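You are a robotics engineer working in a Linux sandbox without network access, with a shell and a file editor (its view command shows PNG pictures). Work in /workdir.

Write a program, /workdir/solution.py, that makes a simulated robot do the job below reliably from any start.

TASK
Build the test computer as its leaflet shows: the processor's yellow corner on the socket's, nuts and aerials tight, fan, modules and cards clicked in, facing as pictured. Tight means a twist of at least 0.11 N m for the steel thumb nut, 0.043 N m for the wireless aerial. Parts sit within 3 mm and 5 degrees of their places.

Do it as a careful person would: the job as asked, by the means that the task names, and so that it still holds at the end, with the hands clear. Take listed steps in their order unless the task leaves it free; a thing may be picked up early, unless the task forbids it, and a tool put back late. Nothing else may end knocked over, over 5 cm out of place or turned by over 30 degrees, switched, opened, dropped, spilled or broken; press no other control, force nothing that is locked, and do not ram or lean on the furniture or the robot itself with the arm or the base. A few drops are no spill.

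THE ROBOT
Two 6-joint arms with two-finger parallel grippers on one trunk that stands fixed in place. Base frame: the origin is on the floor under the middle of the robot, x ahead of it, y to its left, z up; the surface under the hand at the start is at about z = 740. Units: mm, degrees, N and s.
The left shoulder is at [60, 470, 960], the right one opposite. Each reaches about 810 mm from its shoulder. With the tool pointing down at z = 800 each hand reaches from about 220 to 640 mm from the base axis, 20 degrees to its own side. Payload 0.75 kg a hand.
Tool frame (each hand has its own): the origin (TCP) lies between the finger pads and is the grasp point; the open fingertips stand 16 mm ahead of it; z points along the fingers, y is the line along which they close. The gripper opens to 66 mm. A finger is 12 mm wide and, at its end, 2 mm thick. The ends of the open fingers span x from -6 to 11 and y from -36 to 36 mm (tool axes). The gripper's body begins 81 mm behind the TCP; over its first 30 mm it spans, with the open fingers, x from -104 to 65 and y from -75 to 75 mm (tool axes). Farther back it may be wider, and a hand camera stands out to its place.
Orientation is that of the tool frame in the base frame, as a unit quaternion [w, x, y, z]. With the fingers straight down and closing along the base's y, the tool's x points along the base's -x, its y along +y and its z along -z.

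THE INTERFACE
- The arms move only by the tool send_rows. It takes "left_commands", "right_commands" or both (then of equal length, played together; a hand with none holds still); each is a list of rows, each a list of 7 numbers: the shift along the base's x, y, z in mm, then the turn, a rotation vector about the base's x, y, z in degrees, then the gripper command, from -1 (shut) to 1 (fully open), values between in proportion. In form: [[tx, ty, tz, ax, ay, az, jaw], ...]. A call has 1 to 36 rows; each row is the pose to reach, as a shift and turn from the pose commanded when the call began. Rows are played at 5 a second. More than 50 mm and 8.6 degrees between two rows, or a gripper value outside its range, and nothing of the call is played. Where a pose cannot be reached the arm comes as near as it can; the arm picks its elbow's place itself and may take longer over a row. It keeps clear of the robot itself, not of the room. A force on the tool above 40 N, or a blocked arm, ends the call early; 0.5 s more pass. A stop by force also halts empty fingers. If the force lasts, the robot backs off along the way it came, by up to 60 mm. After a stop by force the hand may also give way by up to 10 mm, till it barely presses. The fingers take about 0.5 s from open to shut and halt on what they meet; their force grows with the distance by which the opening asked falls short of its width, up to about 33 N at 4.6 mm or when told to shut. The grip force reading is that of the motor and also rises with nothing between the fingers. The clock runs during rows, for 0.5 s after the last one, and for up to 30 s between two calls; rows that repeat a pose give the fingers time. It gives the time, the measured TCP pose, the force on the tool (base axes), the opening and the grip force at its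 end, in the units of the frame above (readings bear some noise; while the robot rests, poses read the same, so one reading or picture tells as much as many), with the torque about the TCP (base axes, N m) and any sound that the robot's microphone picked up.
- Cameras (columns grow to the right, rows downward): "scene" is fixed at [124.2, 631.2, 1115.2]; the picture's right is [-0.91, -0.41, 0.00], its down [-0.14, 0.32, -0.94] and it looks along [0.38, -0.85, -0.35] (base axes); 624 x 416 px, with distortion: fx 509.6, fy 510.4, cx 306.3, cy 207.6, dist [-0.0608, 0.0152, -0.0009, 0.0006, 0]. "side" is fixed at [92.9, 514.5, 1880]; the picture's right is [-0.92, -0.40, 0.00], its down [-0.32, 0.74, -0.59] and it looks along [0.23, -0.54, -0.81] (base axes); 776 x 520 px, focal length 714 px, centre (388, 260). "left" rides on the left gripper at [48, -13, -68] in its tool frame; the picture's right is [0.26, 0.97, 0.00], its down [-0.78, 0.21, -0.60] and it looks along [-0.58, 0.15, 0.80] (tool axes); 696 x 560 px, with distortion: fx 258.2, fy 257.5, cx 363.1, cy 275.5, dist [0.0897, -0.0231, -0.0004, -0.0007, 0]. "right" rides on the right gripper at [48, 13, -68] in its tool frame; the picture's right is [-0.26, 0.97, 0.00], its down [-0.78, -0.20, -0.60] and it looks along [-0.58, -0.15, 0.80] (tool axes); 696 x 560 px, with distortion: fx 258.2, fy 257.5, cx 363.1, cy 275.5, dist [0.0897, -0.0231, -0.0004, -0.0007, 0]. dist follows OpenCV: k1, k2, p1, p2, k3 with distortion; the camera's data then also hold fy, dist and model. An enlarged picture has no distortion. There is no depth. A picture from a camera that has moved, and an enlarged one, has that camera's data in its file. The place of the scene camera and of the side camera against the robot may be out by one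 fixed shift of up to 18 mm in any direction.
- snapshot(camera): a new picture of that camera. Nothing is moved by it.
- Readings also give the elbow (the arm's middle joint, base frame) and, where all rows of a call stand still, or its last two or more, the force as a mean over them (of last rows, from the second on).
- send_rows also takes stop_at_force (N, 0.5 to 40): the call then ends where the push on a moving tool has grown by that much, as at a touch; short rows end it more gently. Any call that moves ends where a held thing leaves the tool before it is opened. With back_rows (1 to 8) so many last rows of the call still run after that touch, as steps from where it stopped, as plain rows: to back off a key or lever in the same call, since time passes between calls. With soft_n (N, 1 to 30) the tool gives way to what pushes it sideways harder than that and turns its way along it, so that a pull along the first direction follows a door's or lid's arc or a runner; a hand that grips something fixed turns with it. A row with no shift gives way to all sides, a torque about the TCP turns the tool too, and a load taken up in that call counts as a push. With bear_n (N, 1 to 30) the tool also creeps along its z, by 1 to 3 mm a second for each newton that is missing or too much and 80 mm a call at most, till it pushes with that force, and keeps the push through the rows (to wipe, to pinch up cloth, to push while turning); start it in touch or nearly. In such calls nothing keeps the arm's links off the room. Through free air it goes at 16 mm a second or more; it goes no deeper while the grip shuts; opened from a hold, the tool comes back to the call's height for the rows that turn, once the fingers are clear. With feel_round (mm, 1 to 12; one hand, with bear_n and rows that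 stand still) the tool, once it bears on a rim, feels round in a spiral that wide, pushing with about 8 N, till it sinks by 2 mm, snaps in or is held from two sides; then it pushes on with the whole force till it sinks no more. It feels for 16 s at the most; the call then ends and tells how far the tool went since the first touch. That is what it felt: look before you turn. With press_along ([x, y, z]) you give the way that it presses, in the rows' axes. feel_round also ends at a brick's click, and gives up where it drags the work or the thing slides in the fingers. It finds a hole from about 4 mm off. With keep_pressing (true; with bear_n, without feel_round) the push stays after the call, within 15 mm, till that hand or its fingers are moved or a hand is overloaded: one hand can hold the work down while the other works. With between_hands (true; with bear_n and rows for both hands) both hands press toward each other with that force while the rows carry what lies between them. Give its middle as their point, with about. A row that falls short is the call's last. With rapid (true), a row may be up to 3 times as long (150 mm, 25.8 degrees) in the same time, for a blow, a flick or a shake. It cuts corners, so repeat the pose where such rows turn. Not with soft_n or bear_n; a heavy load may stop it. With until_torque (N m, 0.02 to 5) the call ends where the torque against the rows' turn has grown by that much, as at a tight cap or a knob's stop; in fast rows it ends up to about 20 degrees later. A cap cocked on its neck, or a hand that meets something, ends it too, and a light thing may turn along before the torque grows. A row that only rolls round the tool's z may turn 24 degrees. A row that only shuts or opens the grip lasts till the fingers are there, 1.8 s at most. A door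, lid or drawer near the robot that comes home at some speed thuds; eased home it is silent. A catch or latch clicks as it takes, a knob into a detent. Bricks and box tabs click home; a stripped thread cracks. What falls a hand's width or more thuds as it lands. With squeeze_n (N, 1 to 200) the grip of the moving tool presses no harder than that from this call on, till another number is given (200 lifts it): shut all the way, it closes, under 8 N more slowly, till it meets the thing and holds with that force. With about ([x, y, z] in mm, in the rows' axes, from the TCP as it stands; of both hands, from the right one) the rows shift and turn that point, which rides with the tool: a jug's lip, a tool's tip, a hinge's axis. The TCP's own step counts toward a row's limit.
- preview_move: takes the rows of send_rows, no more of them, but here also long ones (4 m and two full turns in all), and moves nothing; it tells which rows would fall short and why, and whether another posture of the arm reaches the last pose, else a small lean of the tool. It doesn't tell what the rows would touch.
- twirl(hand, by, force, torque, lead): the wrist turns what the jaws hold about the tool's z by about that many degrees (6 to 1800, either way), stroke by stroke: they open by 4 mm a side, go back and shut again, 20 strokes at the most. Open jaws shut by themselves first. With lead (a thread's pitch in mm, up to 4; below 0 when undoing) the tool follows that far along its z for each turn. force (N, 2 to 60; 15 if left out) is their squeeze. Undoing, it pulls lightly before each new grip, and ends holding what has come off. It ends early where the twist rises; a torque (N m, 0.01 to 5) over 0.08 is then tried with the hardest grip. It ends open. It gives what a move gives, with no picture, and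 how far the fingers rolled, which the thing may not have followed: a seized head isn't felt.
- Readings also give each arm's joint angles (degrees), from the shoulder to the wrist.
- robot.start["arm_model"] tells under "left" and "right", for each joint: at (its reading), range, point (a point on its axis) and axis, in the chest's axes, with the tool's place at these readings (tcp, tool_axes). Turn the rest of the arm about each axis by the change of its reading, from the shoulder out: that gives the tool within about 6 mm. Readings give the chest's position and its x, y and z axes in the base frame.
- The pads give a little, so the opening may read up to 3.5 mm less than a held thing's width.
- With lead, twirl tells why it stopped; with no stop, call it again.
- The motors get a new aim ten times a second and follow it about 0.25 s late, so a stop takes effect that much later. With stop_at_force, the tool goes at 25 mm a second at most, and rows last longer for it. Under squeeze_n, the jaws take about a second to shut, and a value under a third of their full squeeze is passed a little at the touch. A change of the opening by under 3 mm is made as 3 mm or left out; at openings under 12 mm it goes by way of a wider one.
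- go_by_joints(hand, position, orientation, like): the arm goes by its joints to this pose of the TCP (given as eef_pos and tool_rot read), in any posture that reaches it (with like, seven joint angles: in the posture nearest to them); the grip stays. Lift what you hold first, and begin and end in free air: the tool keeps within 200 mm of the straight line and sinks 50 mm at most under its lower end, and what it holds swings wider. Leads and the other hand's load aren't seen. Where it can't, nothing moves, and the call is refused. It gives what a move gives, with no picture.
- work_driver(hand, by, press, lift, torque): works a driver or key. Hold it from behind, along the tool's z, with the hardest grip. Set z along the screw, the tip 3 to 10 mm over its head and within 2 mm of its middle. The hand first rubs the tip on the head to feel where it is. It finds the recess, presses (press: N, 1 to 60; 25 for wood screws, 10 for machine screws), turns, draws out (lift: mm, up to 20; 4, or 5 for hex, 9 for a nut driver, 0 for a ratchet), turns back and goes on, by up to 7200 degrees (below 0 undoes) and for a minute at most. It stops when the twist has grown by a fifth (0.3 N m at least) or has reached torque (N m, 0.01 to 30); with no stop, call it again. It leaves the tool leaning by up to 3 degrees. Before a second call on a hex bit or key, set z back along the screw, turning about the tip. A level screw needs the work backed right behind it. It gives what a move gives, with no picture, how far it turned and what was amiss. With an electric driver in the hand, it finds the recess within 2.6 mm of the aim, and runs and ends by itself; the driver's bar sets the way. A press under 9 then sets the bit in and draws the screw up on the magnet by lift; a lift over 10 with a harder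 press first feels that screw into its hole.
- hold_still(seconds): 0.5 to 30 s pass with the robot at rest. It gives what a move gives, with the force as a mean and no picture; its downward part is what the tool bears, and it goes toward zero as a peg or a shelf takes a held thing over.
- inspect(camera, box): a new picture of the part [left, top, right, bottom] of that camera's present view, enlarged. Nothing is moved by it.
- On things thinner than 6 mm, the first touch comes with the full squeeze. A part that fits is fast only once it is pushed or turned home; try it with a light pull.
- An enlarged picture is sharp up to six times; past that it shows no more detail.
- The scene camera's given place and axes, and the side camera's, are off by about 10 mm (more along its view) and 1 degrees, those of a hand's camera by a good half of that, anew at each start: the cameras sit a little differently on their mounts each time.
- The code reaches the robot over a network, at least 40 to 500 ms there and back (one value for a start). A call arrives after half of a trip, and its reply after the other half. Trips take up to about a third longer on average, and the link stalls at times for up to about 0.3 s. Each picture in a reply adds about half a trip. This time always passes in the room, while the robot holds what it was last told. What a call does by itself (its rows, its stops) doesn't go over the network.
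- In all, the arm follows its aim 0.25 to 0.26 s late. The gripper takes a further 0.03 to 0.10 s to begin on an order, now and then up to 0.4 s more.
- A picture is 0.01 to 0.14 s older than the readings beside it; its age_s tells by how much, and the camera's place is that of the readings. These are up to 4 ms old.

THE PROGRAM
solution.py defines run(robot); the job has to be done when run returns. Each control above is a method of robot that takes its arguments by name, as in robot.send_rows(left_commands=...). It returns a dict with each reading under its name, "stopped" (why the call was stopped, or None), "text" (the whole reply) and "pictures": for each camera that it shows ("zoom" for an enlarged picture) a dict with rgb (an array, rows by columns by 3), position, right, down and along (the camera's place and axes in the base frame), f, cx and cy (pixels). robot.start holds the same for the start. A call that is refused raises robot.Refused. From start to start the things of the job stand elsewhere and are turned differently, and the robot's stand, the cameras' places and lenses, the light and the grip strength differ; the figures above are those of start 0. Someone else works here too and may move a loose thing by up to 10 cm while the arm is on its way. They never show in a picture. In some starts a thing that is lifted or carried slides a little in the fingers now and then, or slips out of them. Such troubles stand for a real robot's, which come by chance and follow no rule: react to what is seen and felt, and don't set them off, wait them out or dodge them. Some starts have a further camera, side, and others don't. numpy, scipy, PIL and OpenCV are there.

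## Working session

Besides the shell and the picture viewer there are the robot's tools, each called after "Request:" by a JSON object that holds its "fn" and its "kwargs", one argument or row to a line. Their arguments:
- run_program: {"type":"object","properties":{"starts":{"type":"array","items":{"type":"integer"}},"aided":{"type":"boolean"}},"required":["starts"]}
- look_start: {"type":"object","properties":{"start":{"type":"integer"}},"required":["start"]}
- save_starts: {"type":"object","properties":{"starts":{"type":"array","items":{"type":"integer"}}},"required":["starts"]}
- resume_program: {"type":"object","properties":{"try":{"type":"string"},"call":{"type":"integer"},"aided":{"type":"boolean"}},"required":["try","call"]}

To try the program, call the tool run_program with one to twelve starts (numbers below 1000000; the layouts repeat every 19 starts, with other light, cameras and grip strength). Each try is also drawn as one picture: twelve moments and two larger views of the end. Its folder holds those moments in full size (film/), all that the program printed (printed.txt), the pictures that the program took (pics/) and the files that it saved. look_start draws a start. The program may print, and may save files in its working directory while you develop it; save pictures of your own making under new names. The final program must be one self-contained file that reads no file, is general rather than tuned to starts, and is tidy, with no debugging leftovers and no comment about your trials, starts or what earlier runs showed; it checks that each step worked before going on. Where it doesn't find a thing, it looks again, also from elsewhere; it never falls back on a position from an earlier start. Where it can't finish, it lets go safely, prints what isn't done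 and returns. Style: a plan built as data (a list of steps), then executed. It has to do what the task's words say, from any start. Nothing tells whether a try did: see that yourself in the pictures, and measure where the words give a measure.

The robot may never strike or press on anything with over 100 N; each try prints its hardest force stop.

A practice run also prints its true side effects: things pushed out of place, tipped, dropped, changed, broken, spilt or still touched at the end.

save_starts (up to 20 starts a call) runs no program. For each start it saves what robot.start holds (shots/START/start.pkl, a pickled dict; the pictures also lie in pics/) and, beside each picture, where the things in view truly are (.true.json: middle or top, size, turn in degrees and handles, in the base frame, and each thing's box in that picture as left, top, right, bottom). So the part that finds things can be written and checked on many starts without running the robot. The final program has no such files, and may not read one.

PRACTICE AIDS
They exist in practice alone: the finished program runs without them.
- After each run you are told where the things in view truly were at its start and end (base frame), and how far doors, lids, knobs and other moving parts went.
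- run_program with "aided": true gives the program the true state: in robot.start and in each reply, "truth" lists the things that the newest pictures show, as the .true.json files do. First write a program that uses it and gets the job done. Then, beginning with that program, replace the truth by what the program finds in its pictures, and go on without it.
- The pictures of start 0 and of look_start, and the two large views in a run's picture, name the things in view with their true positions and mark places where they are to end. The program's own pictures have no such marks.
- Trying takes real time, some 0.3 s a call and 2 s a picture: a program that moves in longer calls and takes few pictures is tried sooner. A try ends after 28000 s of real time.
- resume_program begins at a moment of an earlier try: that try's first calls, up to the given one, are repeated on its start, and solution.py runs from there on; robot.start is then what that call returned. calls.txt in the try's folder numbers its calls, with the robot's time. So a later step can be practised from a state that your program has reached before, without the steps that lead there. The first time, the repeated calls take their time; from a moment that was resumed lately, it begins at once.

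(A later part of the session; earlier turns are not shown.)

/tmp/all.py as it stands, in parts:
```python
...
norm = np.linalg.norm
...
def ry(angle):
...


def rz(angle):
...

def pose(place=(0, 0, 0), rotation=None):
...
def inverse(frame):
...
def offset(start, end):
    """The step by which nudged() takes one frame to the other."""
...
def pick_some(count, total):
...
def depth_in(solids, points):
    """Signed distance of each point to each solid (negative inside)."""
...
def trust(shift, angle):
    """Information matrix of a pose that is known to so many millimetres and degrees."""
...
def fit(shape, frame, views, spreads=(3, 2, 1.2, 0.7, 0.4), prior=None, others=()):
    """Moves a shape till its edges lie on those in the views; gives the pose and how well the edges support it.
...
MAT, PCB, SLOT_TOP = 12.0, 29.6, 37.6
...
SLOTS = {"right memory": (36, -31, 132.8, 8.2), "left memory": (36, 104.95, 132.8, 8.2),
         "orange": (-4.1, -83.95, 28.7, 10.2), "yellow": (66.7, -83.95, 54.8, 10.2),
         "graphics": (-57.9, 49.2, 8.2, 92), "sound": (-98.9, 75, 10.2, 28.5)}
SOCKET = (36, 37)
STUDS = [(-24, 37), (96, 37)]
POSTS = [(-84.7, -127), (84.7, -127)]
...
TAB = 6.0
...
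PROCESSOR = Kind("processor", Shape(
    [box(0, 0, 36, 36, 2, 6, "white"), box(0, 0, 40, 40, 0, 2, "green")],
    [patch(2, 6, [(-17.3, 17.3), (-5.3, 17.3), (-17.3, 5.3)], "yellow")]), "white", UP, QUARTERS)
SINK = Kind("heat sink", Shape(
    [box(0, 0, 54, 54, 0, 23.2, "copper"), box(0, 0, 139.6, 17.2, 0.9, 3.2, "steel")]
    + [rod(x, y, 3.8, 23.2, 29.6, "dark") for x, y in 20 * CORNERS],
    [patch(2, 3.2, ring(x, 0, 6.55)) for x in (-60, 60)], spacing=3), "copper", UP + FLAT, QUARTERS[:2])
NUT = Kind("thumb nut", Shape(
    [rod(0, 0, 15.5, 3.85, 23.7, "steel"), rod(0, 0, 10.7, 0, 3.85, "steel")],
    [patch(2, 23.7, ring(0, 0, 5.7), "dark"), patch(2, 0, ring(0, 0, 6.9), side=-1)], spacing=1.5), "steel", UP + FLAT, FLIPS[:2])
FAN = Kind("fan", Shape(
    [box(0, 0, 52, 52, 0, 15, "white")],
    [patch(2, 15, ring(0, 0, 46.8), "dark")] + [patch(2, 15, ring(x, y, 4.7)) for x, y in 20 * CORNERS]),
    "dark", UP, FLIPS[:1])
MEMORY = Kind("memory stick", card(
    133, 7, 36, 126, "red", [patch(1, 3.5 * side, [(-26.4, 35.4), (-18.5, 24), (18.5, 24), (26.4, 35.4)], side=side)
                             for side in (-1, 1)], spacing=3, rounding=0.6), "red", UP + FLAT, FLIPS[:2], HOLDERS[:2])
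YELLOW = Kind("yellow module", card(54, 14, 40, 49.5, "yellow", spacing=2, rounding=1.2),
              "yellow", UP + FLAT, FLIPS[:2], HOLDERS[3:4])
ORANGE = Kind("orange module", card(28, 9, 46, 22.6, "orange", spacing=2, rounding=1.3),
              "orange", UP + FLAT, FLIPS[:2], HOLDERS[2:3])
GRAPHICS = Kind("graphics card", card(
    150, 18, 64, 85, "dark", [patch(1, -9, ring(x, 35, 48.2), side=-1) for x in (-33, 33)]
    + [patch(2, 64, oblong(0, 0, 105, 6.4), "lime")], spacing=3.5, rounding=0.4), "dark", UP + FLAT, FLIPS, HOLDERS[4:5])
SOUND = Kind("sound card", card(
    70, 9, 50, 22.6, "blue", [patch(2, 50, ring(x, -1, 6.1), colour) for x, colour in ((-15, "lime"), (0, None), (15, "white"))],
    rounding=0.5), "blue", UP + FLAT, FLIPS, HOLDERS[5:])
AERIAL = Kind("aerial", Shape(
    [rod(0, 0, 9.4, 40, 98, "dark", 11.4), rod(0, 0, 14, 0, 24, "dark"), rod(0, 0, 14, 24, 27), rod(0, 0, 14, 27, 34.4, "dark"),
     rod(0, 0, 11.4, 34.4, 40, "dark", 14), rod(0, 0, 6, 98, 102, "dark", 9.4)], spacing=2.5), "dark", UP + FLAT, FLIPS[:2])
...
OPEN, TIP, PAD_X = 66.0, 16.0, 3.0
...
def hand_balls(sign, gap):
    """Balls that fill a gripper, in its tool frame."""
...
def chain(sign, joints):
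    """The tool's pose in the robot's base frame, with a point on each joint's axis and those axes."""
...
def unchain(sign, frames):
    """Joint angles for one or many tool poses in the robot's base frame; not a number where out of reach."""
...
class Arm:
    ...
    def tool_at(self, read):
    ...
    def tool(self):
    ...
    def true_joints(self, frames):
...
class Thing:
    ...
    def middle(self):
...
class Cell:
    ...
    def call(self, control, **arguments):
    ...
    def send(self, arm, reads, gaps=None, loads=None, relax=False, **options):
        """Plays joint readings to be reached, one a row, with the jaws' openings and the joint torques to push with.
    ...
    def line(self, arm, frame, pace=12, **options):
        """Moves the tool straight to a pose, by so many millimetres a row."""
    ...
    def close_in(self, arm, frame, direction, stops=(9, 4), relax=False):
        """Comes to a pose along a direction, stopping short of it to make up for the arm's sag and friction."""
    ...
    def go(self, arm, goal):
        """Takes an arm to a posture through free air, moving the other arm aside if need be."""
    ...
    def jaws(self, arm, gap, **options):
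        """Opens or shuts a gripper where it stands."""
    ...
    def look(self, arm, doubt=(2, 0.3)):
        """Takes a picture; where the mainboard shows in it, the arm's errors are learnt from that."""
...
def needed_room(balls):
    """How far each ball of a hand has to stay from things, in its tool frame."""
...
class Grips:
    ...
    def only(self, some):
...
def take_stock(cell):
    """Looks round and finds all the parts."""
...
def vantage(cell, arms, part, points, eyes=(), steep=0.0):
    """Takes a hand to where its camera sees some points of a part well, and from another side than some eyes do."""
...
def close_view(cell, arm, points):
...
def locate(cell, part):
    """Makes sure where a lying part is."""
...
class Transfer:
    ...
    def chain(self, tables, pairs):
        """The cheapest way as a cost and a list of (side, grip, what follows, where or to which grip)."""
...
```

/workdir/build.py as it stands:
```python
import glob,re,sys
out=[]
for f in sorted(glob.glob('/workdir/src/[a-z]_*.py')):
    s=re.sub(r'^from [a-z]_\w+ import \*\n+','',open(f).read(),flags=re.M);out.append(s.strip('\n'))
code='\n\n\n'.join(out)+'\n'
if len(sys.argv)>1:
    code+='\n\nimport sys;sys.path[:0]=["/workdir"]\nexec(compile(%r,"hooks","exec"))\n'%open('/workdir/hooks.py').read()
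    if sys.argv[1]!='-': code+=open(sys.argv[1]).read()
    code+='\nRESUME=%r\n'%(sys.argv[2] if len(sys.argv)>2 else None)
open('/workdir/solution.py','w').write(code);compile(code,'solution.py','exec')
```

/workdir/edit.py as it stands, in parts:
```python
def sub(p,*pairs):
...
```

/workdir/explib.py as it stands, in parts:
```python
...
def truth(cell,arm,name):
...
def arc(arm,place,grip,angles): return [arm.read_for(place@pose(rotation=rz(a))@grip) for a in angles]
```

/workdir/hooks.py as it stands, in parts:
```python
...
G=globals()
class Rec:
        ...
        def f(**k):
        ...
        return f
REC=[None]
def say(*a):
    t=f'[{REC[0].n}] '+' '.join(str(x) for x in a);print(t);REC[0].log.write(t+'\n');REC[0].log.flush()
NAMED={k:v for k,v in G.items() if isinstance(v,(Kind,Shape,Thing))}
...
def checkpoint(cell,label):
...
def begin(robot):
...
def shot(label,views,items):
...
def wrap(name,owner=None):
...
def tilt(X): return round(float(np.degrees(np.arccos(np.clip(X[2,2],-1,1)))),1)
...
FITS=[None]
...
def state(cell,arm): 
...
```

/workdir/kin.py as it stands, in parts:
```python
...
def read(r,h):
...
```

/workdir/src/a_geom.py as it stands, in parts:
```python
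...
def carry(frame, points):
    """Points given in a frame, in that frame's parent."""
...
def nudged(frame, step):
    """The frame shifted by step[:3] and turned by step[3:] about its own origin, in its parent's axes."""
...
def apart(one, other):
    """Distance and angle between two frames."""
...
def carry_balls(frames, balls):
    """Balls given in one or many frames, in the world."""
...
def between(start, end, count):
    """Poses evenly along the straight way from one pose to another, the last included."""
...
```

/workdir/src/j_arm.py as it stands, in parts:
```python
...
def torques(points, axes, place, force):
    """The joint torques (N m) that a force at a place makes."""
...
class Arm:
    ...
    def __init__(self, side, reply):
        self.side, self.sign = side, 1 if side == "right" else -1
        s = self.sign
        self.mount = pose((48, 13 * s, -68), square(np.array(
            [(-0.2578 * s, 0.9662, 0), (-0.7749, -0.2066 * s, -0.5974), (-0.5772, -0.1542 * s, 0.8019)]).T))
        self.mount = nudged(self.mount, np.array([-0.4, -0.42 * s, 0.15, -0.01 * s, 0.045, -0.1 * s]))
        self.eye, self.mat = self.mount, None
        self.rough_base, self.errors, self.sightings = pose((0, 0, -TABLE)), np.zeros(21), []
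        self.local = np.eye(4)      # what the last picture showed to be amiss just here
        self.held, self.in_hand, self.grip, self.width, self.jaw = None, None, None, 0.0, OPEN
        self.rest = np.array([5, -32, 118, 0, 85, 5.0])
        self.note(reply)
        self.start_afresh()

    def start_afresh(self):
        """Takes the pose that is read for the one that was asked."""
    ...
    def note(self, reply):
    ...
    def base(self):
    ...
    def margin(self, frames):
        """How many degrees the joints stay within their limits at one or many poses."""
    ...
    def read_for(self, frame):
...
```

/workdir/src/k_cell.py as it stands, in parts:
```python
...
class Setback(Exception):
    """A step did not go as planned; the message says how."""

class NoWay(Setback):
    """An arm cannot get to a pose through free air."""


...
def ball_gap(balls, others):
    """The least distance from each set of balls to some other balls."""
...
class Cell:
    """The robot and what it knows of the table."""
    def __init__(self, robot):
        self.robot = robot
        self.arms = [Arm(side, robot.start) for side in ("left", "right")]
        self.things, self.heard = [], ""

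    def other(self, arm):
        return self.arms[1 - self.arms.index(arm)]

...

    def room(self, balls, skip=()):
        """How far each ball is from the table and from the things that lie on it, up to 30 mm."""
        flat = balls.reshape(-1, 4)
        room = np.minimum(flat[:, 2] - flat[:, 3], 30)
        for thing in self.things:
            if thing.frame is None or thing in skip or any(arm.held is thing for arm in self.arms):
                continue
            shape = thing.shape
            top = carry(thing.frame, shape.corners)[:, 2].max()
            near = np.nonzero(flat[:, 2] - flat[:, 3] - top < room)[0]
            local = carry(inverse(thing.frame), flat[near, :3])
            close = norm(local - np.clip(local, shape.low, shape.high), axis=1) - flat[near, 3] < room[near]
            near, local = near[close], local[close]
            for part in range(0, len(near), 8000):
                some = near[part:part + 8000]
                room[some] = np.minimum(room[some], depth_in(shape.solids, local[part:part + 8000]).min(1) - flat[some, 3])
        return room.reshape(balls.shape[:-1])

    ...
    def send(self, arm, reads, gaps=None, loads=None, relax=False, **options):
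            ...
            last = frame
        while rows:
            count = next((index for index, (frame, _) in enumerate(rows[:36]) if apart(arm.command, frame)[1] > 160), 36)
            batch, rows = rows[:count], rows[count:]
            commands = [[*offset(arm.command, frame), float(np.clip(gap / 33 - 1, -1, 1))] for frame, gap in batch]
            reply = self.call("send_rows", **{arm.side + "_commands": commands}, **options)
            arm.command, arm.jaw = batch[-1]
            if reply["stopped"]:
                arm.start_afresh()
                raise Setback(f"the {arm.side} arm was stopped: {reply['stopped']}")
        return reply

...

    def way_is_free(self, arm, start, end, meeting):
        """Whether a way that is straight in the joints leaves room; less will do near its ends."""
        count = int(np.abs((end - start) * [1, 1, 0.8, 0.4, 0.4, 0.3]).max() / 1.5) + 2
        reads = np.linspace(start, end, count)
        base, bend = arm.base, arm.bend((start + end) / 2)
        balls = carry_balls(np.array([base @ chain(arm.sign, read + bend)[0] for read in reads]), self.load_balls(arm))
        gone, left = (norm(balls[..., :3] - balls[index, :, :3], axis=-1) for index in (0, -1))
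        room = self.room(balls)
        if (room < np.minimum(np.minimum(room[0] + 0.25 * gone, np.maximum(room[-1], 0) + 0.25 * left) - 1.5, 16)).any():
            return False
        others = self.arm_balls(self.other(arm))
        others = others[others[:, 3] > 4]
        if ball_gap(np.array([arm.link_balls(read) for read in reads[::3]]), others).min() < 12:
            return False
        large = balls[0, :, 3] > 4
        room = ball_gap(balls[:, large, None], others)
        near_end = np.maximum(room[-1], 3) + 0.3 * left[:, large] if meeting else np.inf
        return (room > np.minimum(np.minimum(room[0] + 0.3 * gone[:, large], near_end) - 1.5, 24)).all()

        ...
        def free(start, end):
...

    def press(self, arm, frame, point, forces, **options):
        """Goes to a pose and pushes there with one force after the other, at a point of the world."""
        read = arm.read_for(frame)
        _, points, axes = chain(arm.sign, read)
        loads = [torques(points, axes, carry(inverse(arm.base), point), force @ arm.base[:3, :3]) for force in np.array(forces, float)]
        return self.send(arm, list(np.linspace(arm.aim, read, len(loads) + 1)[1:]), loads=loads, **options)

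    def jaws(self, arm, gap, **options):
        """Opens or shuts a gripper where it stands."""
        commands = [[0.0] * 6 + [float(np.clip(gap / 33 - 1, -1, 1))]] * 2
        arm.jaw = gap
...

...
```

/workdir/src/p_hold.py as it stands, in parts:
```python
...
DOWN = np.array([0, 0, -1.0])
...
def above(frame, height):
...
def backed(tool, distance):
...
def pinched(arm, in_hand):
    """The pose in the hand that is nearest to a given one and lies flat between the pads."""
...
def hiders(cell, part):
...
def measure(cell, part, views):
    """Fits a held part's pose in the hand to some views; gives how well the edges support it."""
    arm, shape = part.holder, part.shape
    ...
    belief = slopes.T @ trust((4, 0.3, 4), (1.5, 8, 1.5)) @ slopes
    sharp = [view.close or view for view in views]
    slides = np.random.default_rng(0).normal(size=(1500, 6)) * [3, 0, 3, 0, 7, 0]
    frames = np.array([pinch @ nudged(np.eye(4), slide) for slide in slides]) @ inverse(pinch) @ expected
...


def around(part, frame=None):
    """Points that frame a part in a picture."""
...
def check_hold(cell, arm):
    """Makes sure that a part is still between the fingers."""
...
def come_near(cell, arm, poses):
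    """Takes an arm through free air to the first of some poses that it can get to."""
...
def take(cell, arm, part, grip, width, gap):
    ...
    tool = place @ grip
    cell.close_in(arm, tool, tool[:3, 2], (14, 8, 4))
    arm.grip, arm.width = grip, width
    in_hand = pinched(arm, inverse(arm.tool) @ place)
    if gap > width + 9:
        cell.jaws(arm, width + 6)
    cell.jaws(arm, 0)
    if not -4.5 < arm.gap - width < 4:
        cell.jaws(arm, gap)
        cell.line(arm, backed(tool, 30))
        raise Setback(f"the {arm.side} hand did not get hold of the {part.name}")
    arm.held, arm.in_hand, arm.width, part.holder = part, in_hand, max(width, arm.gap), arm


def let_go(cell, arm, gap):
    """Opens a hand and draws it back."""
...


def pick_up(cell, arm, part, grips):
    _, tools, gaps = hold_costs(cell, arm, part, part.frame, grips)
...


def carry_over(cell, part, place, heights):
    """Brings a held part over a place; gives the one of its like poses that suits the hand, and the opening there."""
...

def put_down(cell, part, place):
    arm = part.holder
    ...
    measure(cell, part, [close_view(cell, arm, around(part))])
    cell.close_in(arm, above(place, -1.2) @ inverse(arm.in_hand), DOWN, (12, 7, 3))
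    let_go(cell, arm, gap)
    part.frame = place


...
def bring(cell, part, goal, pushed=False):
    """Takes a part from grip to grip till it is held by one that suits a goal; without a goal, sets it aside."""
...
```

Request:
{"fn": "run_program", "kwargs": {
  "starts": [9]
}}

```text
start 9: the program ran to its end; ended at 334 s after 102 calls; force stops 0; side effects: none; picture: runs/030_start9/film.png
truly, at the start (base frame, mm): processor middle [320.0, 280.0, 765.0], turned -90.0 degrees; copper heat sink middle [419.0, 459.0, 763.0], turned -14.0 degrees; steel thumb nut middle [258.0, 341.0, 747.0], turned -152.0 degrees; steel thumb nut middle [606.0, 294.0, 748.0], turned 167.0 degrees; cooler fan middle [558.0, 489.0, 747.0], turned -113.0 degrees; red memory stick middle [495.0, -105.0, 773.0], turned -90.0 degrees; red memory stick middle [495.0, -150.0, 773.0], turned -90.0 degrees; yellow power module middle [596.0, -202.0, 747.0], turned -1.0 degrees; orange drive module middle [450.0, -215.0, 778.0], turned -90.0 degrees; graphics card middle [563.0, -297.0, 755.0], turned -165.0 degrees; blue sound card middle [315.0, -172.0, 780.0], turned -90.0 degrees; wireless aerial middle [540.0, 400.0, 803.0], turned -90.0 degrees; wireless aerial middle [485.0, 345.0, 803.0], turned -90.0 degrees; test bench mainboard middle [440.0, 80.0, 774.0], turned -90.0 degrees; computer parts board middle [425.0, 80.0, 751.0], turned -90.0 degrees
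truly, at the end (base frame, mm): processor middle [320.0, 280.0, 765.0], turned -90.0 degrees; copper heat sink middle [419.0, 459.0, 763.0], turned -14.0 degrees; steel thumb nut middle [258.0, 341.0, 747.0], turned -152.0 degrees; steel thumb nut middle [606.0, 294.0, 748.0], turned 167.0 degrees; cooler fan middle [558.0, 489.0, 747.0], turned -113.0 degrees; red memory stick middle [495.0, -105.0, 773.0], turned -90.0 degrees; red memory stick middle [495.0, -150.0, 773.0], turned -90.0 degrees; yellow power module middle [596.0, -202.0, 747.0], turned -1.0 degrees; orange drive module middle [450.0, -215.0, 778.0], turned -90.0 degrees; graphics card middle [563.0, -297.0, 755.0], turned -165.0 degrees; blue sound card middle [315.0, -172.0, 780.0], turned -90.0 degrees; wireless aerial middle [540.0, 400.0, 803.0], turned -90.0 degrees; wireless aerial middle [485.0, 345.0, 803.0], turned -90.0 degrees; test bench mainboard middle [440.0, 80.0, 774.0], turned -90.0 degrees; computer parts board middle [425.0, 80.0, 751.0], turned -90.0 degrees; test computer leaflet middle [743.0, 85.0, 873.0], turned -94.0 degrees
[11] 330 none mean [ 0.29  0.04 -4.38] sd [1.23 0.91 1.16 0.03 0.16 0.05] jsd [0.14 0.38 0.29 0.03 0.16 0.14] creep [0.8 0.2 0.4]
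[21] 330 d1 mean [-0.4   0.15 -2.75] sd [0.72 0.37 0.88 0.06 0.13 0.08] jsd [0.07 0.19 0.2  0.07 0.12 0.1 ] creep [0.3 0.1 0.2]
[31] 330 d2 mean [-0.39 -0.12 -3.4 ] sd [0.54 0.33 0.46 0.05 0.09 0.11] jsd [0.08 0.1  0.09 0.08 0.07 0.17] creep [0.  0.  0.1]
[41] 330 d1big mean [-0.89 -0.02 -3.91] sd [0.36 0.18 0.6  0.06 0.12 0.09] jsd [0.04 0.15 0.11 0.06 0.11 0.13] creep [ 0.  -0.1  0.1]
[51] 330 d2long mean [-0.54 -0.21 -3.26] sd [0.22 0.28 0.59 0.07 0.14 0.13] jsd [0.06 0.13 0.09 0.11 0.13 0.1 ] creep [0.  0.1 0.1]
[62] 540 none mean [-0.16 -0.32  0.43] sd [0.63 1.19 3.14 0.13 0.33 0.  ] jsd [0.11 0.39 0.32 0.05 0.16 0.11] creep [0.4 0.2 0.5]
[72] 540 d1 mean [-0.7  -0.29 -2.62] sd [0.62 0.53 2.49 0.11 0.21 0.13] jsd [0.06 0.25 0.19 0.08 0.21 0.13] creep [0.2 0.1 0.1]
[82] 540 d2 mean [-0.54  0.13 -2.07] sd [0.46 0.56 1.1  0.08 0.07 0.11] jsd [0.04 0.2  0.24 0.08 0.17 0.12] creep [0.1 0.1 0.1]
[92] 540 d1big mean [-0.68 -0.04 -3.89] sd [0.43 0.36 1.57 0.1  0.23 0.07] jsd [0.04 0.19 0.08 0.07 0.11 0.06] creep [0.  0.1 0.7]
[102] 540 d2long mean [-0.08 -0.08 -2.1 ] sd [0.45 0.31 1.57 0.04 0.1  0.17] jsd [0.04 0.11 0.15 0.04 0.22 0.15] creep [0.1 0.  0.4]
```

```bash
cd /workdir && cat explib.py > exp.py; cat >> exp.py <<'EOF'
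def run(robot):
    cell=begin(robot);obs,arm=cell.arms;part=min([t for t in cell.things if t.kind is AERIAL],key=lambda t:norm(t.middle[:2]-POSTS[0]));cell.go(obs,obs.rest)
    place=part.frame=pose((*POSTS[0],44));grip=pose((0,0,14+16),ry(180))@pose((-3.5,0,0));A=np.arange(-360,360,5.);J=arm.true_joints(np.array([place@pose(rotation=rz(a))@grip for a in A]))[:,5]
    mid=A[np.argmin(np.abs(J)+np.abs(A)*1e-3)];now=mid+150;T=place@pose(rotation=rz(now))@grip
    cell.jaws(arm,28);come_near(cell,arm,[backed(T,100)]);say(cell.look(arm).anchored);cell.close_in(arm,T,DOWN,(14,8,4),relax=True);checkpoint(cell,'around')
    for k in range(4):
        if k: cell.jaws(arm,28);cell.send(arm,arc(arm,place,grip,np.linspace(now,mid+150,30))+arc(arm,place,grip,[mid+150]*2),relax=True);now=mid+150
        cell.jaws(arm,0);say('stroke',k,offset(arm.tool_at(arm.aim),arm.tool)[:3],[(t[0][2],t[1]) for t in truth(cell,arm,'aerial')]);out=[];checkpoint(cell,'gripped')
        for j in range(15):
            r=cell.send(arm,arc(arm,place,grip,np.linspace(now,now-20,4)[1:]));now-=20
            out.append(f"{r['right_torque'][2]:.2f}/{unchain(arm.sign,arm.command)[5]-arm.read[5]:.1f}")
        say('  ',*out,'z',arm.tool[2,3].round(1))
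    cell.jaws(arm,28);say(truth(cell,arm,'aerial'))
EOF
./py build.py exp.py 029_start9/ck_0183
```

```text
(no output)
```

Request:
{"fn": "resume_program", "kwargs": {
  "try": "029_start9",
  "call": 183,
  "aided": true
}}

```text
start 9: the program ran to its end; ended at 491 s after 88 calls; force stops 0; side effects: none; picture: runs/031_start9/film.png
truly, at the start (base frame, mm): processor middle [320.0, 280.0, 765.0], turned -90.0 degrees; copper heat sink middle [419.0, 459.0, 763.0], turned -14.0 degrees; steel thumb nut middle [258.0, 341.0, 747.0], turned -152.0 degrees; steel thumb nut middle [606.0, 294.0, 748.0], turned 167.0 degrees; cooler fan middle [558.0, 489.0, 747.0], turned -113.0 degrees; red memory stick middle [495.0, -105.0, 773.0], turned -90.0 degrees; red memory stick middle [495.0, -150.0, 773.0], turned -90.0 degrees; yellow power module middle [596.0, -202.0, 747.0], turned -1.0 degrees; orange drive module middle [450.0, -215.0, 778.0], turned -90.0 degrees; graphics card middle [563.0, -297.0, 755.0], turned -165.0 degrees; blue sound card middle [315.0, -172.0, 780.0], turned -90.0 degrees; wireless aerial middle [540.0, 400.0, 803.0], turned -90.0 degrees; wireless aerial middle [485.0, 345.0, 803.0], turned -90.0 degrees; test bench mainboard middle [440.0, 80.0, 774.0], turned -90.0 degrees; computer parts board middle [425.0, 80.0, 751.0], turned -90.0 degrees
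truly, at the end (base frame, mm): processor middle [476.0, 117.0, 776.0], turned -89.0 degrees; copper heat sink middle [475.0, 118.0, 794.0], turned 90.0 degrees; steel thumb nut middle [258.0, 341.0, 747.0], turned -152.0 degrees; steel thumb nut middle [606.0, 294.0, 748.0], turned 167.0 degrees; cooler fan middle [558.0, 489.0, 747.0], turned -113.0 degrees; red memory stick middle [495.0, -105.0, 773.0], turned -90.0 degrees; red memory stick middle [495.0, -150.0, 773.0], turned -90.0 degrees; yellow power module middle [596.0, -202.0, 747.0], turned -1.0 degrees; orange drive module middle [450.0, -215.0, 778.0], turned -90.0 degrees; graphics card middle [563.0, -297.0, 755.0], turned -165.0 degrees; blue sound card middle [315.0, -172.0, 780.0], turned -90.0 degrees; wireless aerial middle [355.0, -47.0, 833.0], turned -53.0 degrees; wireless aerial middle [485.0, 345.0, 803.0], turned -90.0 degrees; computer parts board middle [425.0, 80.0, 751.0], turned -90.0 degrees; test bench mainboard middle [440.0, 80.0, 774.0], turned -90.0 degrees; test computer leaflet middle [743.0, 85.0, 873.0], turned -94.0 degrees
[183] resumed; joint mismatch [np.float64(0.12), np.float64(0.05)]
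[188] True
[193]   shut right gap 12.4 force 32.9
[194] stroke 0 [-0.62 -0.65 -0.06] [(835.0, -52.0), (803.0, -90.0), (774.0, -90.0)]
[209]    0.01/-0.0 0.02/0.0 -0.03/0.0 0.02/0.1 0.00/0.1 -0.02/-0.1 0.03/0.3 0.00/0.1 0.03/0.5 0.01/0.4 0.05/0.2 0.06/0.8 0.06/0.4 0.06/0.6 0.06/0.5 z 73.4
[213]   shut right gap 12.3 force 33.3
[214] stroke 1 [ 0.1  -0.56 -1.97] [(835.0, 11.0), (803.0, -90.0), (774.0, -90.0)]
[229]    0.02/0.3 0.02/0.3 0.02/-0.1 0.02/-0.1 -0.03/-0.2 0.02/0.3 0.06/-0.0 0.03/0.1 0.00/0.1 0.04/0.3 0.01/0.5 0.05/0.7 0.07/0.5 0.07/0.6 0.01/0.7 z 71.6
[233]   shut right gap 12.4 force 33.2
[234] stroke 2 [ 0.41 -0.18 -2.88] [(834.0, 77.0), (803.0, -90.0), (774.0, -90.0)]
[249]    0.02/0.4 0.00/-0.3 -0.01/0.4 0.01/0.1 0.05/0.1 0.00/-0.3 0.00/0.3 0.00/0.3 0.01/0.3 0.03/0.4 -0.04/0.3 0.01/0.7 0.04/0.6 0.02/0.5 -0.01/0.5 z 70.8
[253]   shut right gap 12.4 force 32.5
[254] stroke 3 [ 0.31 -0.48 -3.28] [(833.0, 133.0), (803.0, -90.0), (774.0, -90.0)]
[269]    0.00/0.2 0.06/0.1 0.02/0.3 -0.01/-0.3 0.04/-0.0 0.01/0.0 0.04/0.4 0.06/0.5 0.11/0.7 0.15/1.5 0.25/2.0 0.14/1.2 0.19/1.3 0.24/1.9 0.10/1.0 z 70.5
[271] [([355.0, -47.0, 833.0], -53.0, 0), ([485.0, 345.0, 803.0], -90.0, 0), ([440.0, 80.0, 774.0], -90.0, 0)]
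```

```bash
cd /workdir
cat explib.py > exp.py; cat >> exp.py <<'EOF'
def run(robot):
    cell=begin(robot);obs,arm=cell.arms;place=pose((*POSTS[0],42.5))
    def go(n,thr):
        T0=arm.tool_at(arm.aim);grip=inverse(place)@T0;old=unchain(1,arm.command);q0=arm.read
        try: cell.send(arm,arc(arm,place,grip,np.linspace(0,-n,int(n/8)+1)[1:]),until_torque=thr)
        except Setback as e: say(e)
        say('turned',(arm.read-q0)[5].round(1),state(cell,arm),'cmd-read before',old-q0,'read change',(arm.read-q0)[:5]);q=arm.read
        cell.jaws(arm,28);say('opened',arm.read-q,state(cell,arm),[(t[0][2],t[1]) for t in truth(cell,arm,'aerial')][0]);return q
    q=go(280,.07);arm.command=chain(1,q)[0]
    T=arm.tool;cell.line(arm,above(T,50));cell.line(arm,above(T,25));say('if cmd=measured: err',arm.read-arm.aim);cell.line(arm,above(T,50));say('err',arm.read-arm.aim)
    cell.line(arm,above(T,110));w,t=REC[0].last['right_tool_rot'],REC[0].last['right_eef_pos'];q=arm.read
    r=cell.call('go_by_joints',hand='right',position=t,orientation=w);say('gbj',arm.read-q,r['time_s']-0)
    arm.command=chain(1,q)[0];arm.aim=q;arm.trim*=0
    cell.line(arm,above(T,60));say('after gbj err',arm.read-arm.aim);cell.line(arm,above(T,90));say('err',arm.read-arm.aim)
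    T=place@pose(rotation=T[:3,:3])@pose((-3.5,0,-30));cell.close_in(arm,T,DOWN,(14,8,4),relax=True)
    cell.jaws(arm,0);go(60,.07)
EOF
./py build.py exp.py 031_start9/ck_0254
```

```text
(no output)
```

Request:
{"fn": "resume_program", "kwargs": {
  "try": "031_start9",
  "call": 254,
  "aided": true
}}

```text
start 9: the program ran to its end; ended at 504 s after 19 calls; force stops 0; side effects: none; picture: runs/032_start9/film.png
truly, at the start (base frame, mm): processor middle [320.0, 280.0, 765.0], turned -90.0 degrees; copper heat sink middle [419.0, 459.0, 763.0], turned -14.0 degrees; steel thumb nut middle [258.0, 341.0, 747.0], turned -152.0 degrees; steel thumb nut middle [606.0, 294.0, 748.0], turned 167.0 degrees; cooler fan middle [558.0, 489.0, 747.0], turned -113.0 degrees; red memory stick middle [495.0, -105.0, 773.0], turned -90.0 degrees; red memory stick middle [495.0, -150.0, 773.0], turned -90.0 degrees; yellow power module middle [596.0, -202.0, 747.0], turned -1.0 degrees; orange drive module middle [450.0, -215.0, 778.0], turned -90.0 degrees; graphics card middle [563.0, -297.0, 755.0], turned -165.0 degrees; blue sound card middle [315.0, -172.0, 780.0], turned -90.0 degrees; wireless aerial middle [540.0, 400.0, 803.0], turned -90.0 degrees; wireless aerial middle [485.0, 345.0, 803.0], turned -90.0 degrees; test bench mainboard middle [440.0, 80.0, 774.0], turned -90.0 degrees; computer parts board middle [425.0, 80.0, 751.0], turned -90.0 degrees
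truly, at the end (base frame, mm): copper heat sink middle [475.0, 118.0, 794.0], turned 90.0 degrees; steel thumb nut middle [258.0, 341.0, 747.0], turned -152.0 degrees; steel thumb nut middle [606.0, 294.0, 748.0], turned 167.0 degrees; cooler fan middle [558.0, 489.0, 747.0], turned -113.0 degrees; red memory stick middle [495.0, -105.0, 773.0], turned -90.0 degrees; red memory stick middle [495.0, -150.0, 773.0], turned -90.0 degrees; yellow power module middle [596.0, -202.0, 747.0], turned -1.0 degrees; orange drive module middle [450.0, -215.0, 778.0], turned -90.0 degrees; graphics card middle [563.0, -297.0, 755.0], turned -165.0 degrees; blue sound card middle [315.0, -172.0, 780.0], turned -90.0 degrees; wireless aerial middle [355.0, -47.0, 833.0], turned -52.0 degrees; wireless aerial middle [485.0, 345.0, 803.0], turned -90.0 degrees; computer parts board middle [425.0, 80.0, 751.0], turned -90.0 degrees; test bench mainboard middle [440.0, 80.0, 774.0], turned -90.0 degrees; test computer leaflet middle [743.0, 85.0, 873.0], turned -94.0 degrees
[254] resumed; joint mismatch [np.float64(0.03), np.float64(0.04)]
[256]    >> send_rows stopped in row 5 (right hand): the torque grew by the amount asked; the commanded pose is now the measured one
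[256] the right arm was stopped: stopped in row 5 (right hand): the torque grew by the amount asked; the commanded pose is now the measured one
[256] turned 186.0 F [-0.4 -1.1 -0.4] T [ 0.19 -0.1  -0.08] cmd-read before [ 0.05 -1.43 -0.8   0.03  0.83 -0.11] read change [-0.34  1.46 -2.71 -0.22  1.8 ]
[258] opened [ 0.    0.02 -0.05  0.02  0.18 -0.46] F [-1.13 -1.7  -0.63] T [ 0.13 -0.06 -0.02] (833.0, -53.0)
[260] if cmd=measured: err [ 0.   -1.   -0.75  0.07  0.53 -0.59]
[261] err [ 0.   -0.47 -1.02  0.11  0.43 -0.57]
[263] gbj [ 0.03  0.33  0.04 -0.06  0.05  0.04] 489.0
[264] after gbj err [-0.02 -0.5   0.5  -0.03 -0.39 -0.09]
[265] err [-0.    0.15  0.21 -0.12 -0.1  -0.06]
[270]   shut right gap 12.4 force 33.2
[271]    >> send_rows stopped in row 3 (right hand): the torque grew by the amount asked; the commanded pose is now the measured one
[271] the right arm was stopped: stopped in row 3 (right hand): the torque grew by the amount asked; the commanded pose is now the measured one
[271] turned 1.8 F [ 0.2 -1.5 -0.2] T [ 0.3  -0.09 -0.05] cmd-read before [ 0.06 -1.08 -0.42  0.04 -0.12  0.29] read change [-0.04 -0.05  0.1   0.06 -0.11]
[273] opened [ 0.07 -0.01 -0.   -0.08  0.09 -0.48] F [-0.97 -1.95 -0.99] T [ 0.15 -0.09 -0.03] (833.0, -52.0)
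```

```bash
cd /workdir && cp -r src bak_src_3
cat > t.py <<'EOF'
from edit import *
sub('j_arm.py',
("""        self.note(reply)
        self.start_afresh()
""","""        self.note(reply)
        self.start_afresh()
"""))
sub('k_cell.py',
("""class NoWay(Setback):""",'''class Stopped(Setback):
    """The robot has ended a move early."""


class NoWay(Setback):'''),
("""        self.things, self.heard = [], ""
""","""        self.things, self.heard = [], ""
        for arm in self.arms:
            self.anchor(arm)
"""),
("""    def room(self, balls, skip=()):""",'''    def anchor(self, arm):
        """Commands the pose that holds an arm where it stands, as all later rows count from the commanded pose."""
        arm.start_afresh()
        x, y, z, w = Rotation.from_matrix(arm.command[:3, :3]).as_quat()
        with contextlib.suppress(self.robot.Refused):
            self.call("go_by_joints", hand=arm.side, position=arm.command[:3, 3].tolist(), orientation=[w, x, y, z],
                      like=np.insert(arm.read, 2, 0).tolist())

    def room(self, balls, skip=()):'''),
("""                arm.start_afresh()
                raise Setback(f"the {arm.side} arm was stopped: {reply['stopped']}")""",
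"""                self.anchor(arm)
                raise Stopped(f"the {arm.side} arm was {reply['stopped']}")"""),
("""    def way_is_free(""",'''    def land(self, arm, frame, direction, stops, points, tolerance):
        """Closes in on a pose till some points of the tool miss their places by little, sideways and along the way."""
        for attempt in range(5):
            self.close_in(arm, frame, direction, stops if attempt == 0 else stops[-2:], relax=True)
            miss = carry(arm.tool, points) - carry(frame, points)
            along = miss @ direction
            aside = norm(miss - np.outer(along, direction), axis=1)
            if (np.array([aside.max(), abs(along.mean())]) < np.multiply(tolerance, 1 + 0.25 * attempt)).all():
                return

    def way_is_free('''))
between('k_cell.py','    def press(','    def jaws(','''    def press(self, arm, frames, point, forces):
        """Goes through some poses while it pushes down, at a point of the world, with a force for each."""
        reads = [arm.read_for(frame) for frame in frames]
        if not np.isfinite(reads).all():
            raise Setback(f"the {arm.side} arm does not reach")
        _, points, axes = chain(arm.sign, reads[-1])
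        load = torques(points, axes, carry(inverse(arm.base), point), -arm.base[2, :3])
        return self.send(arm, reads, loads=np.outer(np.broadcast_to(forces, len(reads)), load))

''')
sub('p_hold.py',
("""    sharp = [view.close or view for view in views]
""","""    sharp, own = [view.close or view for view in views], views[0].doubt
    for view, enlarged in zip(views, sharp):
        enlarged.doubt = 0.1 if view.arm is arm else np.hypot(own, view.doubt)
"""),
('''"""Fits a held part's pose in the hand to some views; gives how well the edges support it."""''',
 '''"""Fits a held part's pose in the hand to some views, that hand's first; gives how well the edges support it."""'''),
("""    cell.close_in(arm, tool, tool[:3, 2], (14, 8, 4))
    arm.grip, arm.width = grip, width
    in_hand = pinched(arm, inverse(arm.tool) @ place)
    if gap > width + 9:
        cell.jaws(arm, width + 6)
""","""    cell.land(arm, tool, tool[:3, 2], (14, 8, 4), [(0, 0, TIP)], (1.3, 1.1))
    arm.grip, arm.width = grip, width
    if gap > width + 9:
        cell.jaws(arm, width + 6)
    in_hand = pinched(arm, inverse(arm.tool) @ place)
"""),
("""        cell.line(arm, backed(tool, 30))
""","""        draw_back(cell, arm, part)
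"""),
("""    cell.close_in(arm, above(place, -1.2) @ inverse(arm.in_hand), DOWN, (12, 7, 3))
    let_go(cell, arm, gap)
    part.frame = place
""","""    cell.close_in(arm, above(place, 2) @ inverse(arm.in_hand), DOWN, (10, 5))
    ease_down(cell, part, place, -0.5, 1)
    let_go(cell, arm, gap, place)
"""),
("def put_down(",'''def ease_down(cell, part, place, low, patience):
    """Lowers a held part to a height over a place, and stirs it where it sticks; gives the height that it gets to."""
    arm, stuck = part.holder, 0
    grip, height = inverse(arm.in_hand), part.frame[2, 3] - place[2, 3]
    while height > low + 0.7 and stuck <= patience:
        if stuck < 2:
            lower = above(place, max(height - 3.5, low - 0.5)) @ grip
            cell.press(arm, [lower] * 3, place[:3, 3], 2 * stuck)
        else:
            angles, radius = np.arange(1, 17) * np.pi / 4, 0.8 * (stuck - 1)
            stirs = np.c_[np.cos(angles), np.sin(angles), np.zeros((16, 3)), np.sin(1.5 * angles) * 40 / (30 + part.shape.radius)]
            frames = [nudged(above(place, height - 1), radius * stir) @ grip for stir in (*stirs, *np.zeros((2, 6)))]
            cell.press(arm, frames, place[:3, 3], 2.5)
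        before, height = height, part.frame[2, 3] - place[2, 3]
        stuck = stuck + 1 if height > before - 0.7 else 0
    return height


def put_down('''))
between('p_hold.py','def let_go(','def pick_up(','''def draw_back(cell, arm, part):
    """Draws an open hand back from a part, as far as it takes to be clear of it."""
    tool, balls = arm.tool_at(arm.aim), hand_balls(arm.sign, arm.gap)
    skin = carry(inverse(tool) @ part.frame, part.shape.skin)
    within = TIP - skin[np.abs(skin[:, 0]) < 30, 2].min(initial=TIP)
    for back in (max(40, within + 12), 40, 25, 15):
        way = np.array(between(tool, backed(tool, back), 5))
        if arm.margin(way[-1]) > -2 and (back == 15 or cell.room(carry_balls(way, balls), [part]).min() > 0):
            return cell.line(arm, way[-1], 8, relax=True)


def let_go(cell, arm, gap, place=None):
    """Opens a hand and draws it back; the part stays at a place, or in the other hand."""
    part, arm.held = arm.held, None
    if part.holder is arm:
        part.holder, part.frame = None, place
    cell.jaws(arm, gap)
    draw_back(cell, arm, part)


''')
EOF
./py t.py
cat > src/q_build.py <<'EOF'
from p_hold import *


# ---------------------------------------------------------------- building the parts in

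def foot_of(part):
    """Some points at the lower end of a part, in its own frame."""
    low = part.shape.points[part.shape.points[:, 2] < 5]
    return low[pick_some(12, len(low))]


def both_views(cell, arms, points):
    return [close_view(cell, arm, points) for arm in arms if arm]


def push_home(cell, part, place):
    """Pushes a held part down harder and harder till it clicks; gives whether it did."""
    arm, force = part.holder, 0
    cell.heard = ""
    for more in (4, 8, 12, 16, 20, 24, 28, 31, 34):
        height = part.frame[2, 3] - place[2, 3]
        tool = above(place, max(height - 1, 0)) @ inverse(arm.in_hand)
        cell.press(arm, [tool] * 4, place[:3, 3], [(force + more) / 2, more, more, more])
        force = more
        if "snap" in cell.heard:
            break
    tool = above(place, max(part.frame[2, 3] - place[2, 3], 0)) @ inverse(arm.in_hand)
    cell.press(arm, [tool] * 4, place[:3, 3], force * np.array([0.6, 0.3, 0, 0]))
    return "snap" in cell.heard


def misfit(part, place, frame):
    """How far a pose is from a place, sideways, in height and in angle."""
    step = offset(place, frame)
    angle = np.degrees(np.arccos(min(frame[2, 2], 1))) if part.kind.round else norm(step[3:])
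    return np.array([norm(step[:2]), abs(step[2]), angle])


def check_seat(cell, part, place, arms, allowed):
    """Makes sure by the look of it that a part sits in its place."""
    views = [view.close or view for view in both_views(cell, arms, around(part, place))]
    frame, support = fit(part.shape, place, views, (2.5, 1.5, 1, 0.6, 0.35), (place, trust(1.5, 3)), hiders(cell, part))
    if support < 0.3 or (misfit(part, place, frame) > allowed).any():
        part.frame = place
        locate(cell, part)
        if (misfit(part, place, part.frame) > allowed).any():
            raise Setback(f"the {part.name} does not sit in its place")
    part.frame = place


def set_in(cell, part, step):
    """Lines a held part up with its place, lowers it, clicks it in where that is asked, and lets go."""
    arm, foot = part.holder, foot_of(part)
    place, gap = carry_over(cell, part, step.place, step.mouth + np.array([14, 20, 9]))
    watcher = vantage(cell, [cell.other(arm)], part, carry(part.frame, foot), [(arm.tool @ arm.eye)[:3, 3]], -0.5)
    for attempt in range(4):
        measure(cell, part, both_views(cell, (arm, watcher), around(part)))
        tool = place @ inverse(arm.in_hand)
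        cell.land(arm, above(tool, step.mouth + 2.5), DOWN, (8, 4), carry(arm.in_hand, foot), (step.play, 2))
        height = ease_down(cell, part, place, step.catch, 4)
        check_hold(cell, arm)
        if height < step.catch + max(1.2, 0.25 * (step.mouth - step.catch)):
            break
        cell.line(arm, above(tool, step.mouth + 14), 5, relax=True)
    else:
        raise Setback(f"the {part.name} does not go in")
    clicked = step.catch and push_home(cell, part, place)
    let_go(cell, arm, gap, place)
    if step.catch and not clicked:
        raise Setback(f"the {part.name} has not clicked in")
    check_seat(cell, part, place, (arm, watcher), (2.5, 2.5, 4.5) if clicked else (1.8, 1.5, 3))


def longest_run(good):
    """Where the longest stretch of true values begins, and its length, for each row."""
    lengths = np.zeros((len(good), good.shape[1] + 1), int)
    for column in reversed(range(good.shape[1])):
        lengths[:, column] = (lengths[:, column + 1] + 1) * good[:, column]
    return lengths.argmax(1), lengths.max(1)


def best_stroke(cell, part, seat):
    """The arm, opening and tool poses, in the part's frame, that turn a round part clockwise by the most at one go."""
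    grips = cell.grips[part.kind]
    grips = grips.only(grips.frames[:, 2, 2] < -0.25)
    turns = np.array([pose(rotation=rz(-angle)) for angle in range(0, 720, STROKE_STEP)])
    poses = turns @ grips.frames[:, None]
    prices = 25 * grips.flaws + 150 * (1 + grips.frames[:, 2, 2])
    options, best = [], (-np.inf, None)
    for arm in cell.arms:
        good = arm.margin(pose((0, 0, 8)) @ part.frame @ poses) > 2
        good[good] = arm.margin(seat @ poses[good]) > 2
        worths = np.minimum(STROKE_STEP * longest_run(good)[1], 290) - prices
        options += [(worth, arm, index, good[index]) for index, worth in enumerate(worths) if good[index].any()]
    for hope, arm, index, good in sorted(options, key=lambda option: -option[0])[:150]:
        for spare, price in ((14, 0), (8, 25)) if hope > best[0] else ():
            balls = hand_balls(arm.sign, grips.widths[index] + spare)
            room = cell.room(carry_balls(seat @ poses[index, :len(turns) // 2], balls), [part]) - needed_room(balls)
            (first,), (count,) = longest_run(good[None] & np.tile(room.min(1) > 2, 2))
            count = min(count, 290 // STROKE_STEP)
            worth = STROKE_STEP * count - prices[index] - price
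            if count > 3 and worth > best[0]:
                best = worth, (arm, grips.widths[index], spare, poses[index, first:first + count])
    if best[1] is None:
        raise Setback(f"there is no room to turn the {part.name}")
    return best[1]


STROKE_STEP = 6


def tighten(cell, part, step):
    """Turns a part down its thread, stroke by stroke, till two fresh grips in a row meet the twist that is asked."""
    thread, start = step.thread, step.place
    seat = above(start, -thread.travel)
    arm, width, spare, stroke = best_stroke(cell, part, seat)
    cell.go(cell.other(arm), cell.other(arm).rest)
    cell.jaws(arm, width + spare)
    come_near(cell, arm, [backed(start @ stroke[0], back) for back in BACKS])
    turned, stops, place = 0.0, 0, start
    while stops < 2:
        if turned > 360 * (1.6 * thread.travel / thread.pitch + 1):
            raise Setback(f"the {part.name} does not get tight")
        cell.look(arm)
        tool = place @ stroke[0]
        if (np.abs(carry(inverse(tool), arm.tool[:3, 3])) > (2, 1.3, 2.5)).any():
            cell.land(arm, tool, tool[:3, 2], (14, 8, 4) if turned == 0 else (7, 3.5), [(0, 0, TIP)], (1.3, 2))
        cell.jaws(arm, 0, squeeze_n=thread.squeeze)
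        if not -4.5 < arm.gap - width < 2.5:
            cell.jaws(arm, width + spare, squeeze_n=200)
            draw_back(cell, arm, part)
            raise Setback(f"the {arm.side} hand did not get hold of the {part.name}")
        try:
            cell.send(arm, [arm.read_for(place @ grip) for grip in stroke[1:]], until_torque=thread.twist)
            done, stops = len(stroke) - 1, 0
        except Stopped as stop:
            done = np.argmin([apart(place @ grip, arm.tool)[1] for grip in stroke])
            stops = (stops + 1 if done <= 4 else 1) * ("torque" in str(stop))
        cell.jaws(arm, width + spare, squeeze_n=200)
        turned += STROKE_STEP * max(done, 1)
        place = part.frame = above(start, -min(thread.pitch * turned / 360, thread.travel))
        if stops < 2:
            cell.send(arm, [arm.read_for(place @ grip) for grip in [*stroke[done::-1], stroke[0]]], relax=True)
    draw_back(cell, arm, part)
    check_seat(cell, part, seat, (arm,), (2.5, 2, 4.5))
EOF
cat > src/r_run.py <<'EOF'
from q_build import *


# ---------------------------------------------------------------- the job

class Thread(typing.NamedTuple):
    travel: float       # how far the part goes down its thread
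    pitch: float
    squeeze: float      # the grip, which slips before the thread can strip
    twist: float        # the torque at which a stroke ends


class Step(typing.NamedTuple):
    title: str
    kind: Kind
    place: np.ndarray   # where the part comes to sit; one with a thread, before it is turned
    mouth: float        # how far above that it enters
    play: float         # by how much it may miss sideways there
    catch: float = 0.0  # how far above its place it meets a catch that it has to be pushed past
    thread: Thread = None


def card_step(title, kind, slot):
    x, y, length, width = SLOTS[slot]
    return Step(title, kind, pose((x, y, SLOT_TOP - TAB), rz(0 if length > width else -90)), TAB, 0.9, catch=4.5)


PLAN = [
    Step("processor into its socket", PROCESSOR, pose((*SOCKET, 33.6)), 3, 0.7),
    Step("heat sink onto the studs", SINK, pose((*SOCKET, 39.6)), 15, 0.9),
    *[Step(f"{which} thumb nut tight", NUT, pose((*stud, 47)), 8.4, 0.7, thread=Thread(4.9, 0.8, 200, 0.13))
      for which, stud in zip(("near", "far"), STUDS)],
    Step("fan clicked onto the heat sink", FAN, pose((*SOCKET, 62.8)), 6.5, 0.6, catch=4.5),
    card_step("left memory stick clicked in", MEMORY, "left memory"),
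    card_step("right memory stick clicked in", MEMORY, "right memory"),
    card_step("orange module clicked in", ORANGE, "orange"),
    card_step("yellow module clicked in", YELLOW, "yellow"),
    card_step("graphics card clicked in", GRAPHICS, "graphics"),
    card_step("sound card clicked in", SOUND, "sound"),
    *[Step(f"{which} aerial tight", AERIAL, pose((*post, 44)), 6.2, 0.8, thread=Thread(1.8, 0.6, 26, 0.06))
      for which, post in zip(("far", "near"), POSTS[::-1])],
]


def covers(part, other):
    """Whether another part lies on a part or over it."""
    lifted = np.vstack([carry(above(part.frame, height), part.shape.skin[::3]) for height in (6, 12, 20)])
    return depth_in(other.shape.solids, carry(inverse(other.frame), lifted)).min() < -1


def choose_part(cell, step):
    """The part for a step: one that is in hand, else the nearest of its kind that lies free."""
    loose = [thing for thing in cell.things if thing.kind and not thing.fitted]

    def trouble(part):
        if part.frame is None:
            return 2000
        covered = any(other is not part and other.frame is not None and covers(part, other) for other in loose)
        return norm(part.middle - step.place[:3, 3]) + 1000 * covered - 5000 * bool(part.holder)
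    return min((part for part in loose if part.kind is step.kind), key=trouble)


def clear_round(cell, part, reach):
    """Sets aside the loose parts that lie on a part, or within some reach of it."""
    for other in cell.things:
        if other.kind and other is not part and not other.fitted and other.frame is not None and part.frame is not None:
            gap = ball_gap(carry_balls(other.frame, other.shape.balls), carry_balls(part.frame, part.shape.balls)) + 9
            if other.holder or covers(part, other) or gap < reach:
                bring(cell, other, None)


def recover(cell):
    """Gets the hands clear of whatever went wrong."""
    for arm in cell.arms:
        with contextlib.suppress(Setback):
            check_hold(cell, arm)


def carry_out(cell, step):
    part = None
    for attempt in range(8):
        try:
            if not (part and part.fitted):
                part = choose_part(cell, step)
                if not part.holder:
                    clear_round(cell, part, 0)
                bring(cell, part, step.place, step.catch > 0)
                set_in(cell, part, step)
                part.fitted = True
            if step.thread:
                tighten(cell, part, step)
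            return
        except Setback as setback:
            print(f"{step.title}: {setback}")
            recover(cell)
    raise Setback("it has failed too often")


def run(robot):
    cell, done = Cell(robot), 0
    try:
        take_stock(cell)
        for step in PLAN:
            carry_out(cell, step)
            done += 1
    except (Setback, robot.Refused) as setback:
        print(f"Not done, as {setback}: " + ", ".join(step.title for step in PLAN[done:]))
EOF
./py -c "
from edit import *
sub('a_geom.py',('import itertools\n','import itertools\nimport typing\n'))
sub('p_hold.py',('for back in (45, 30, 60, 80, 100, 18)])','for back in BACKS])'),('PINCH = pose((3.5, 0, 12))\n','PINCH = pose((3.5, 0, 12))\nBACKS = (45, 30, 60, 80, 100, 18)       # from how far back a hand may come in\n'))
"
cat >> hooks.py <<'EOF'
@wrap('land',Cell)
def _(f,cell,arm,frame,*a,**k):
    n=REC[0].n;r=f(cell,arm,frame,*a,**k);say('  land',REC[0].n-n,'calls',offset(frame,arm.tool));return r
@wrap('press',Cell)
def _(f,cell,arm,frames,point,forces):
    cell.n_heard=len(cell.heard);r=f(cell,arm,frames,point,forces)
    if VERBOSE[0]: say('    press',len(frames),f'{np.max(forces):.0f}N',(arm.held.frame[:3,3]-point),state(cell,arm).split(' T')[0])
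    return r
VERBOSE=[True]
@wrap('check_seat')
def _(f,cell,part,place,*a):
    FITS[0]=None
    try: return f(cell,part,place,*a)
    finally:
        if FITS[0]: b,(Y,s)=FITS[0];say('  seat',part.name,f'{s:.2f}',offset(place,Y));shot('seat',b[2],[(part.shape,Y)])
@wrap('best_stroke')
def _(f,cell,part,*a):
    t0=time.process_time();r=f(cell,part,*a);say('  stroke',r[0].side,'spare',r[2],'len',len(r[3])*STROKE_STEP,'tilt',180-tilt(r[3][0]),r[3][0][:3,3],f'{time.process_time()-t0:.1f}s');return r
@wrap('set_in')
def _(f,cell,part,step):
    checkpoint(cell,'held '+part.name);say('  set_in',part.holder.side,'tilt',180-tilt(step.place@inverse(part.holder.in_hand)));return f(cell,part,step)
@wrap('tighten')
def _(f,cell,part,step):
    checkpoint(cell,'loose '+part.name);return f(cell,part,step)
def dev_run(robot,steps=None):
    cell=begin(robot);G['print']=lambda *a: (REC[0].log.write('!! '+' '.join(map(str,a))+'\n'),REC[0].log.flush(),sys.stdout.write(f'!! [{REC[0].n}] '+' '.join(map(str,a))[:200]+'\n'))
    for i in steps or range(len(PLAN)):
        if i in cell.__dict__.setdefault('did',set()): continue
        t0=time.time();say('STEP',i,PLAN[i].title,f'sim {REC[0].t:.0f}s');carry_out(cell,PLAN[i]);cell.did.add(i);checkpoint(cell,f'done{i}');sys.stdout.write(f'[{REC[0].n}] done {i} {time.time()-t0:.0f}s; ')
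    for arm in cell.arms: cell.go(arm,arm.rest)
EOF
sed -i "s/t=f'\[{REC\[0\].n}\] '+' '.join(str(x) for x in a);print(t);/t=f'[{REC[0].n}] '+' '.join(str(x) for x in a);ECHO[0] and sys.stdout.write(t+'\\\\n');/; s/^REC=\[None\]/REC=[None];ECHO=[False];import sys/" hooks.py
cat > exp.py <<'EOF'
def run(robot): dev_run(robot)
EOF
./py build.py exp.py; grep -n "ECHO" hooks.py
```

```text
15:REC=[None];ECHO=[False];import sys
17:    t=f'[{REC[0].n}] '+' '.join(str(x) for x in a);ECHO[0] and sys.stdout.write(t+'\n');REC[0].log.write(t+'\n');REC[0].log.flush()
```

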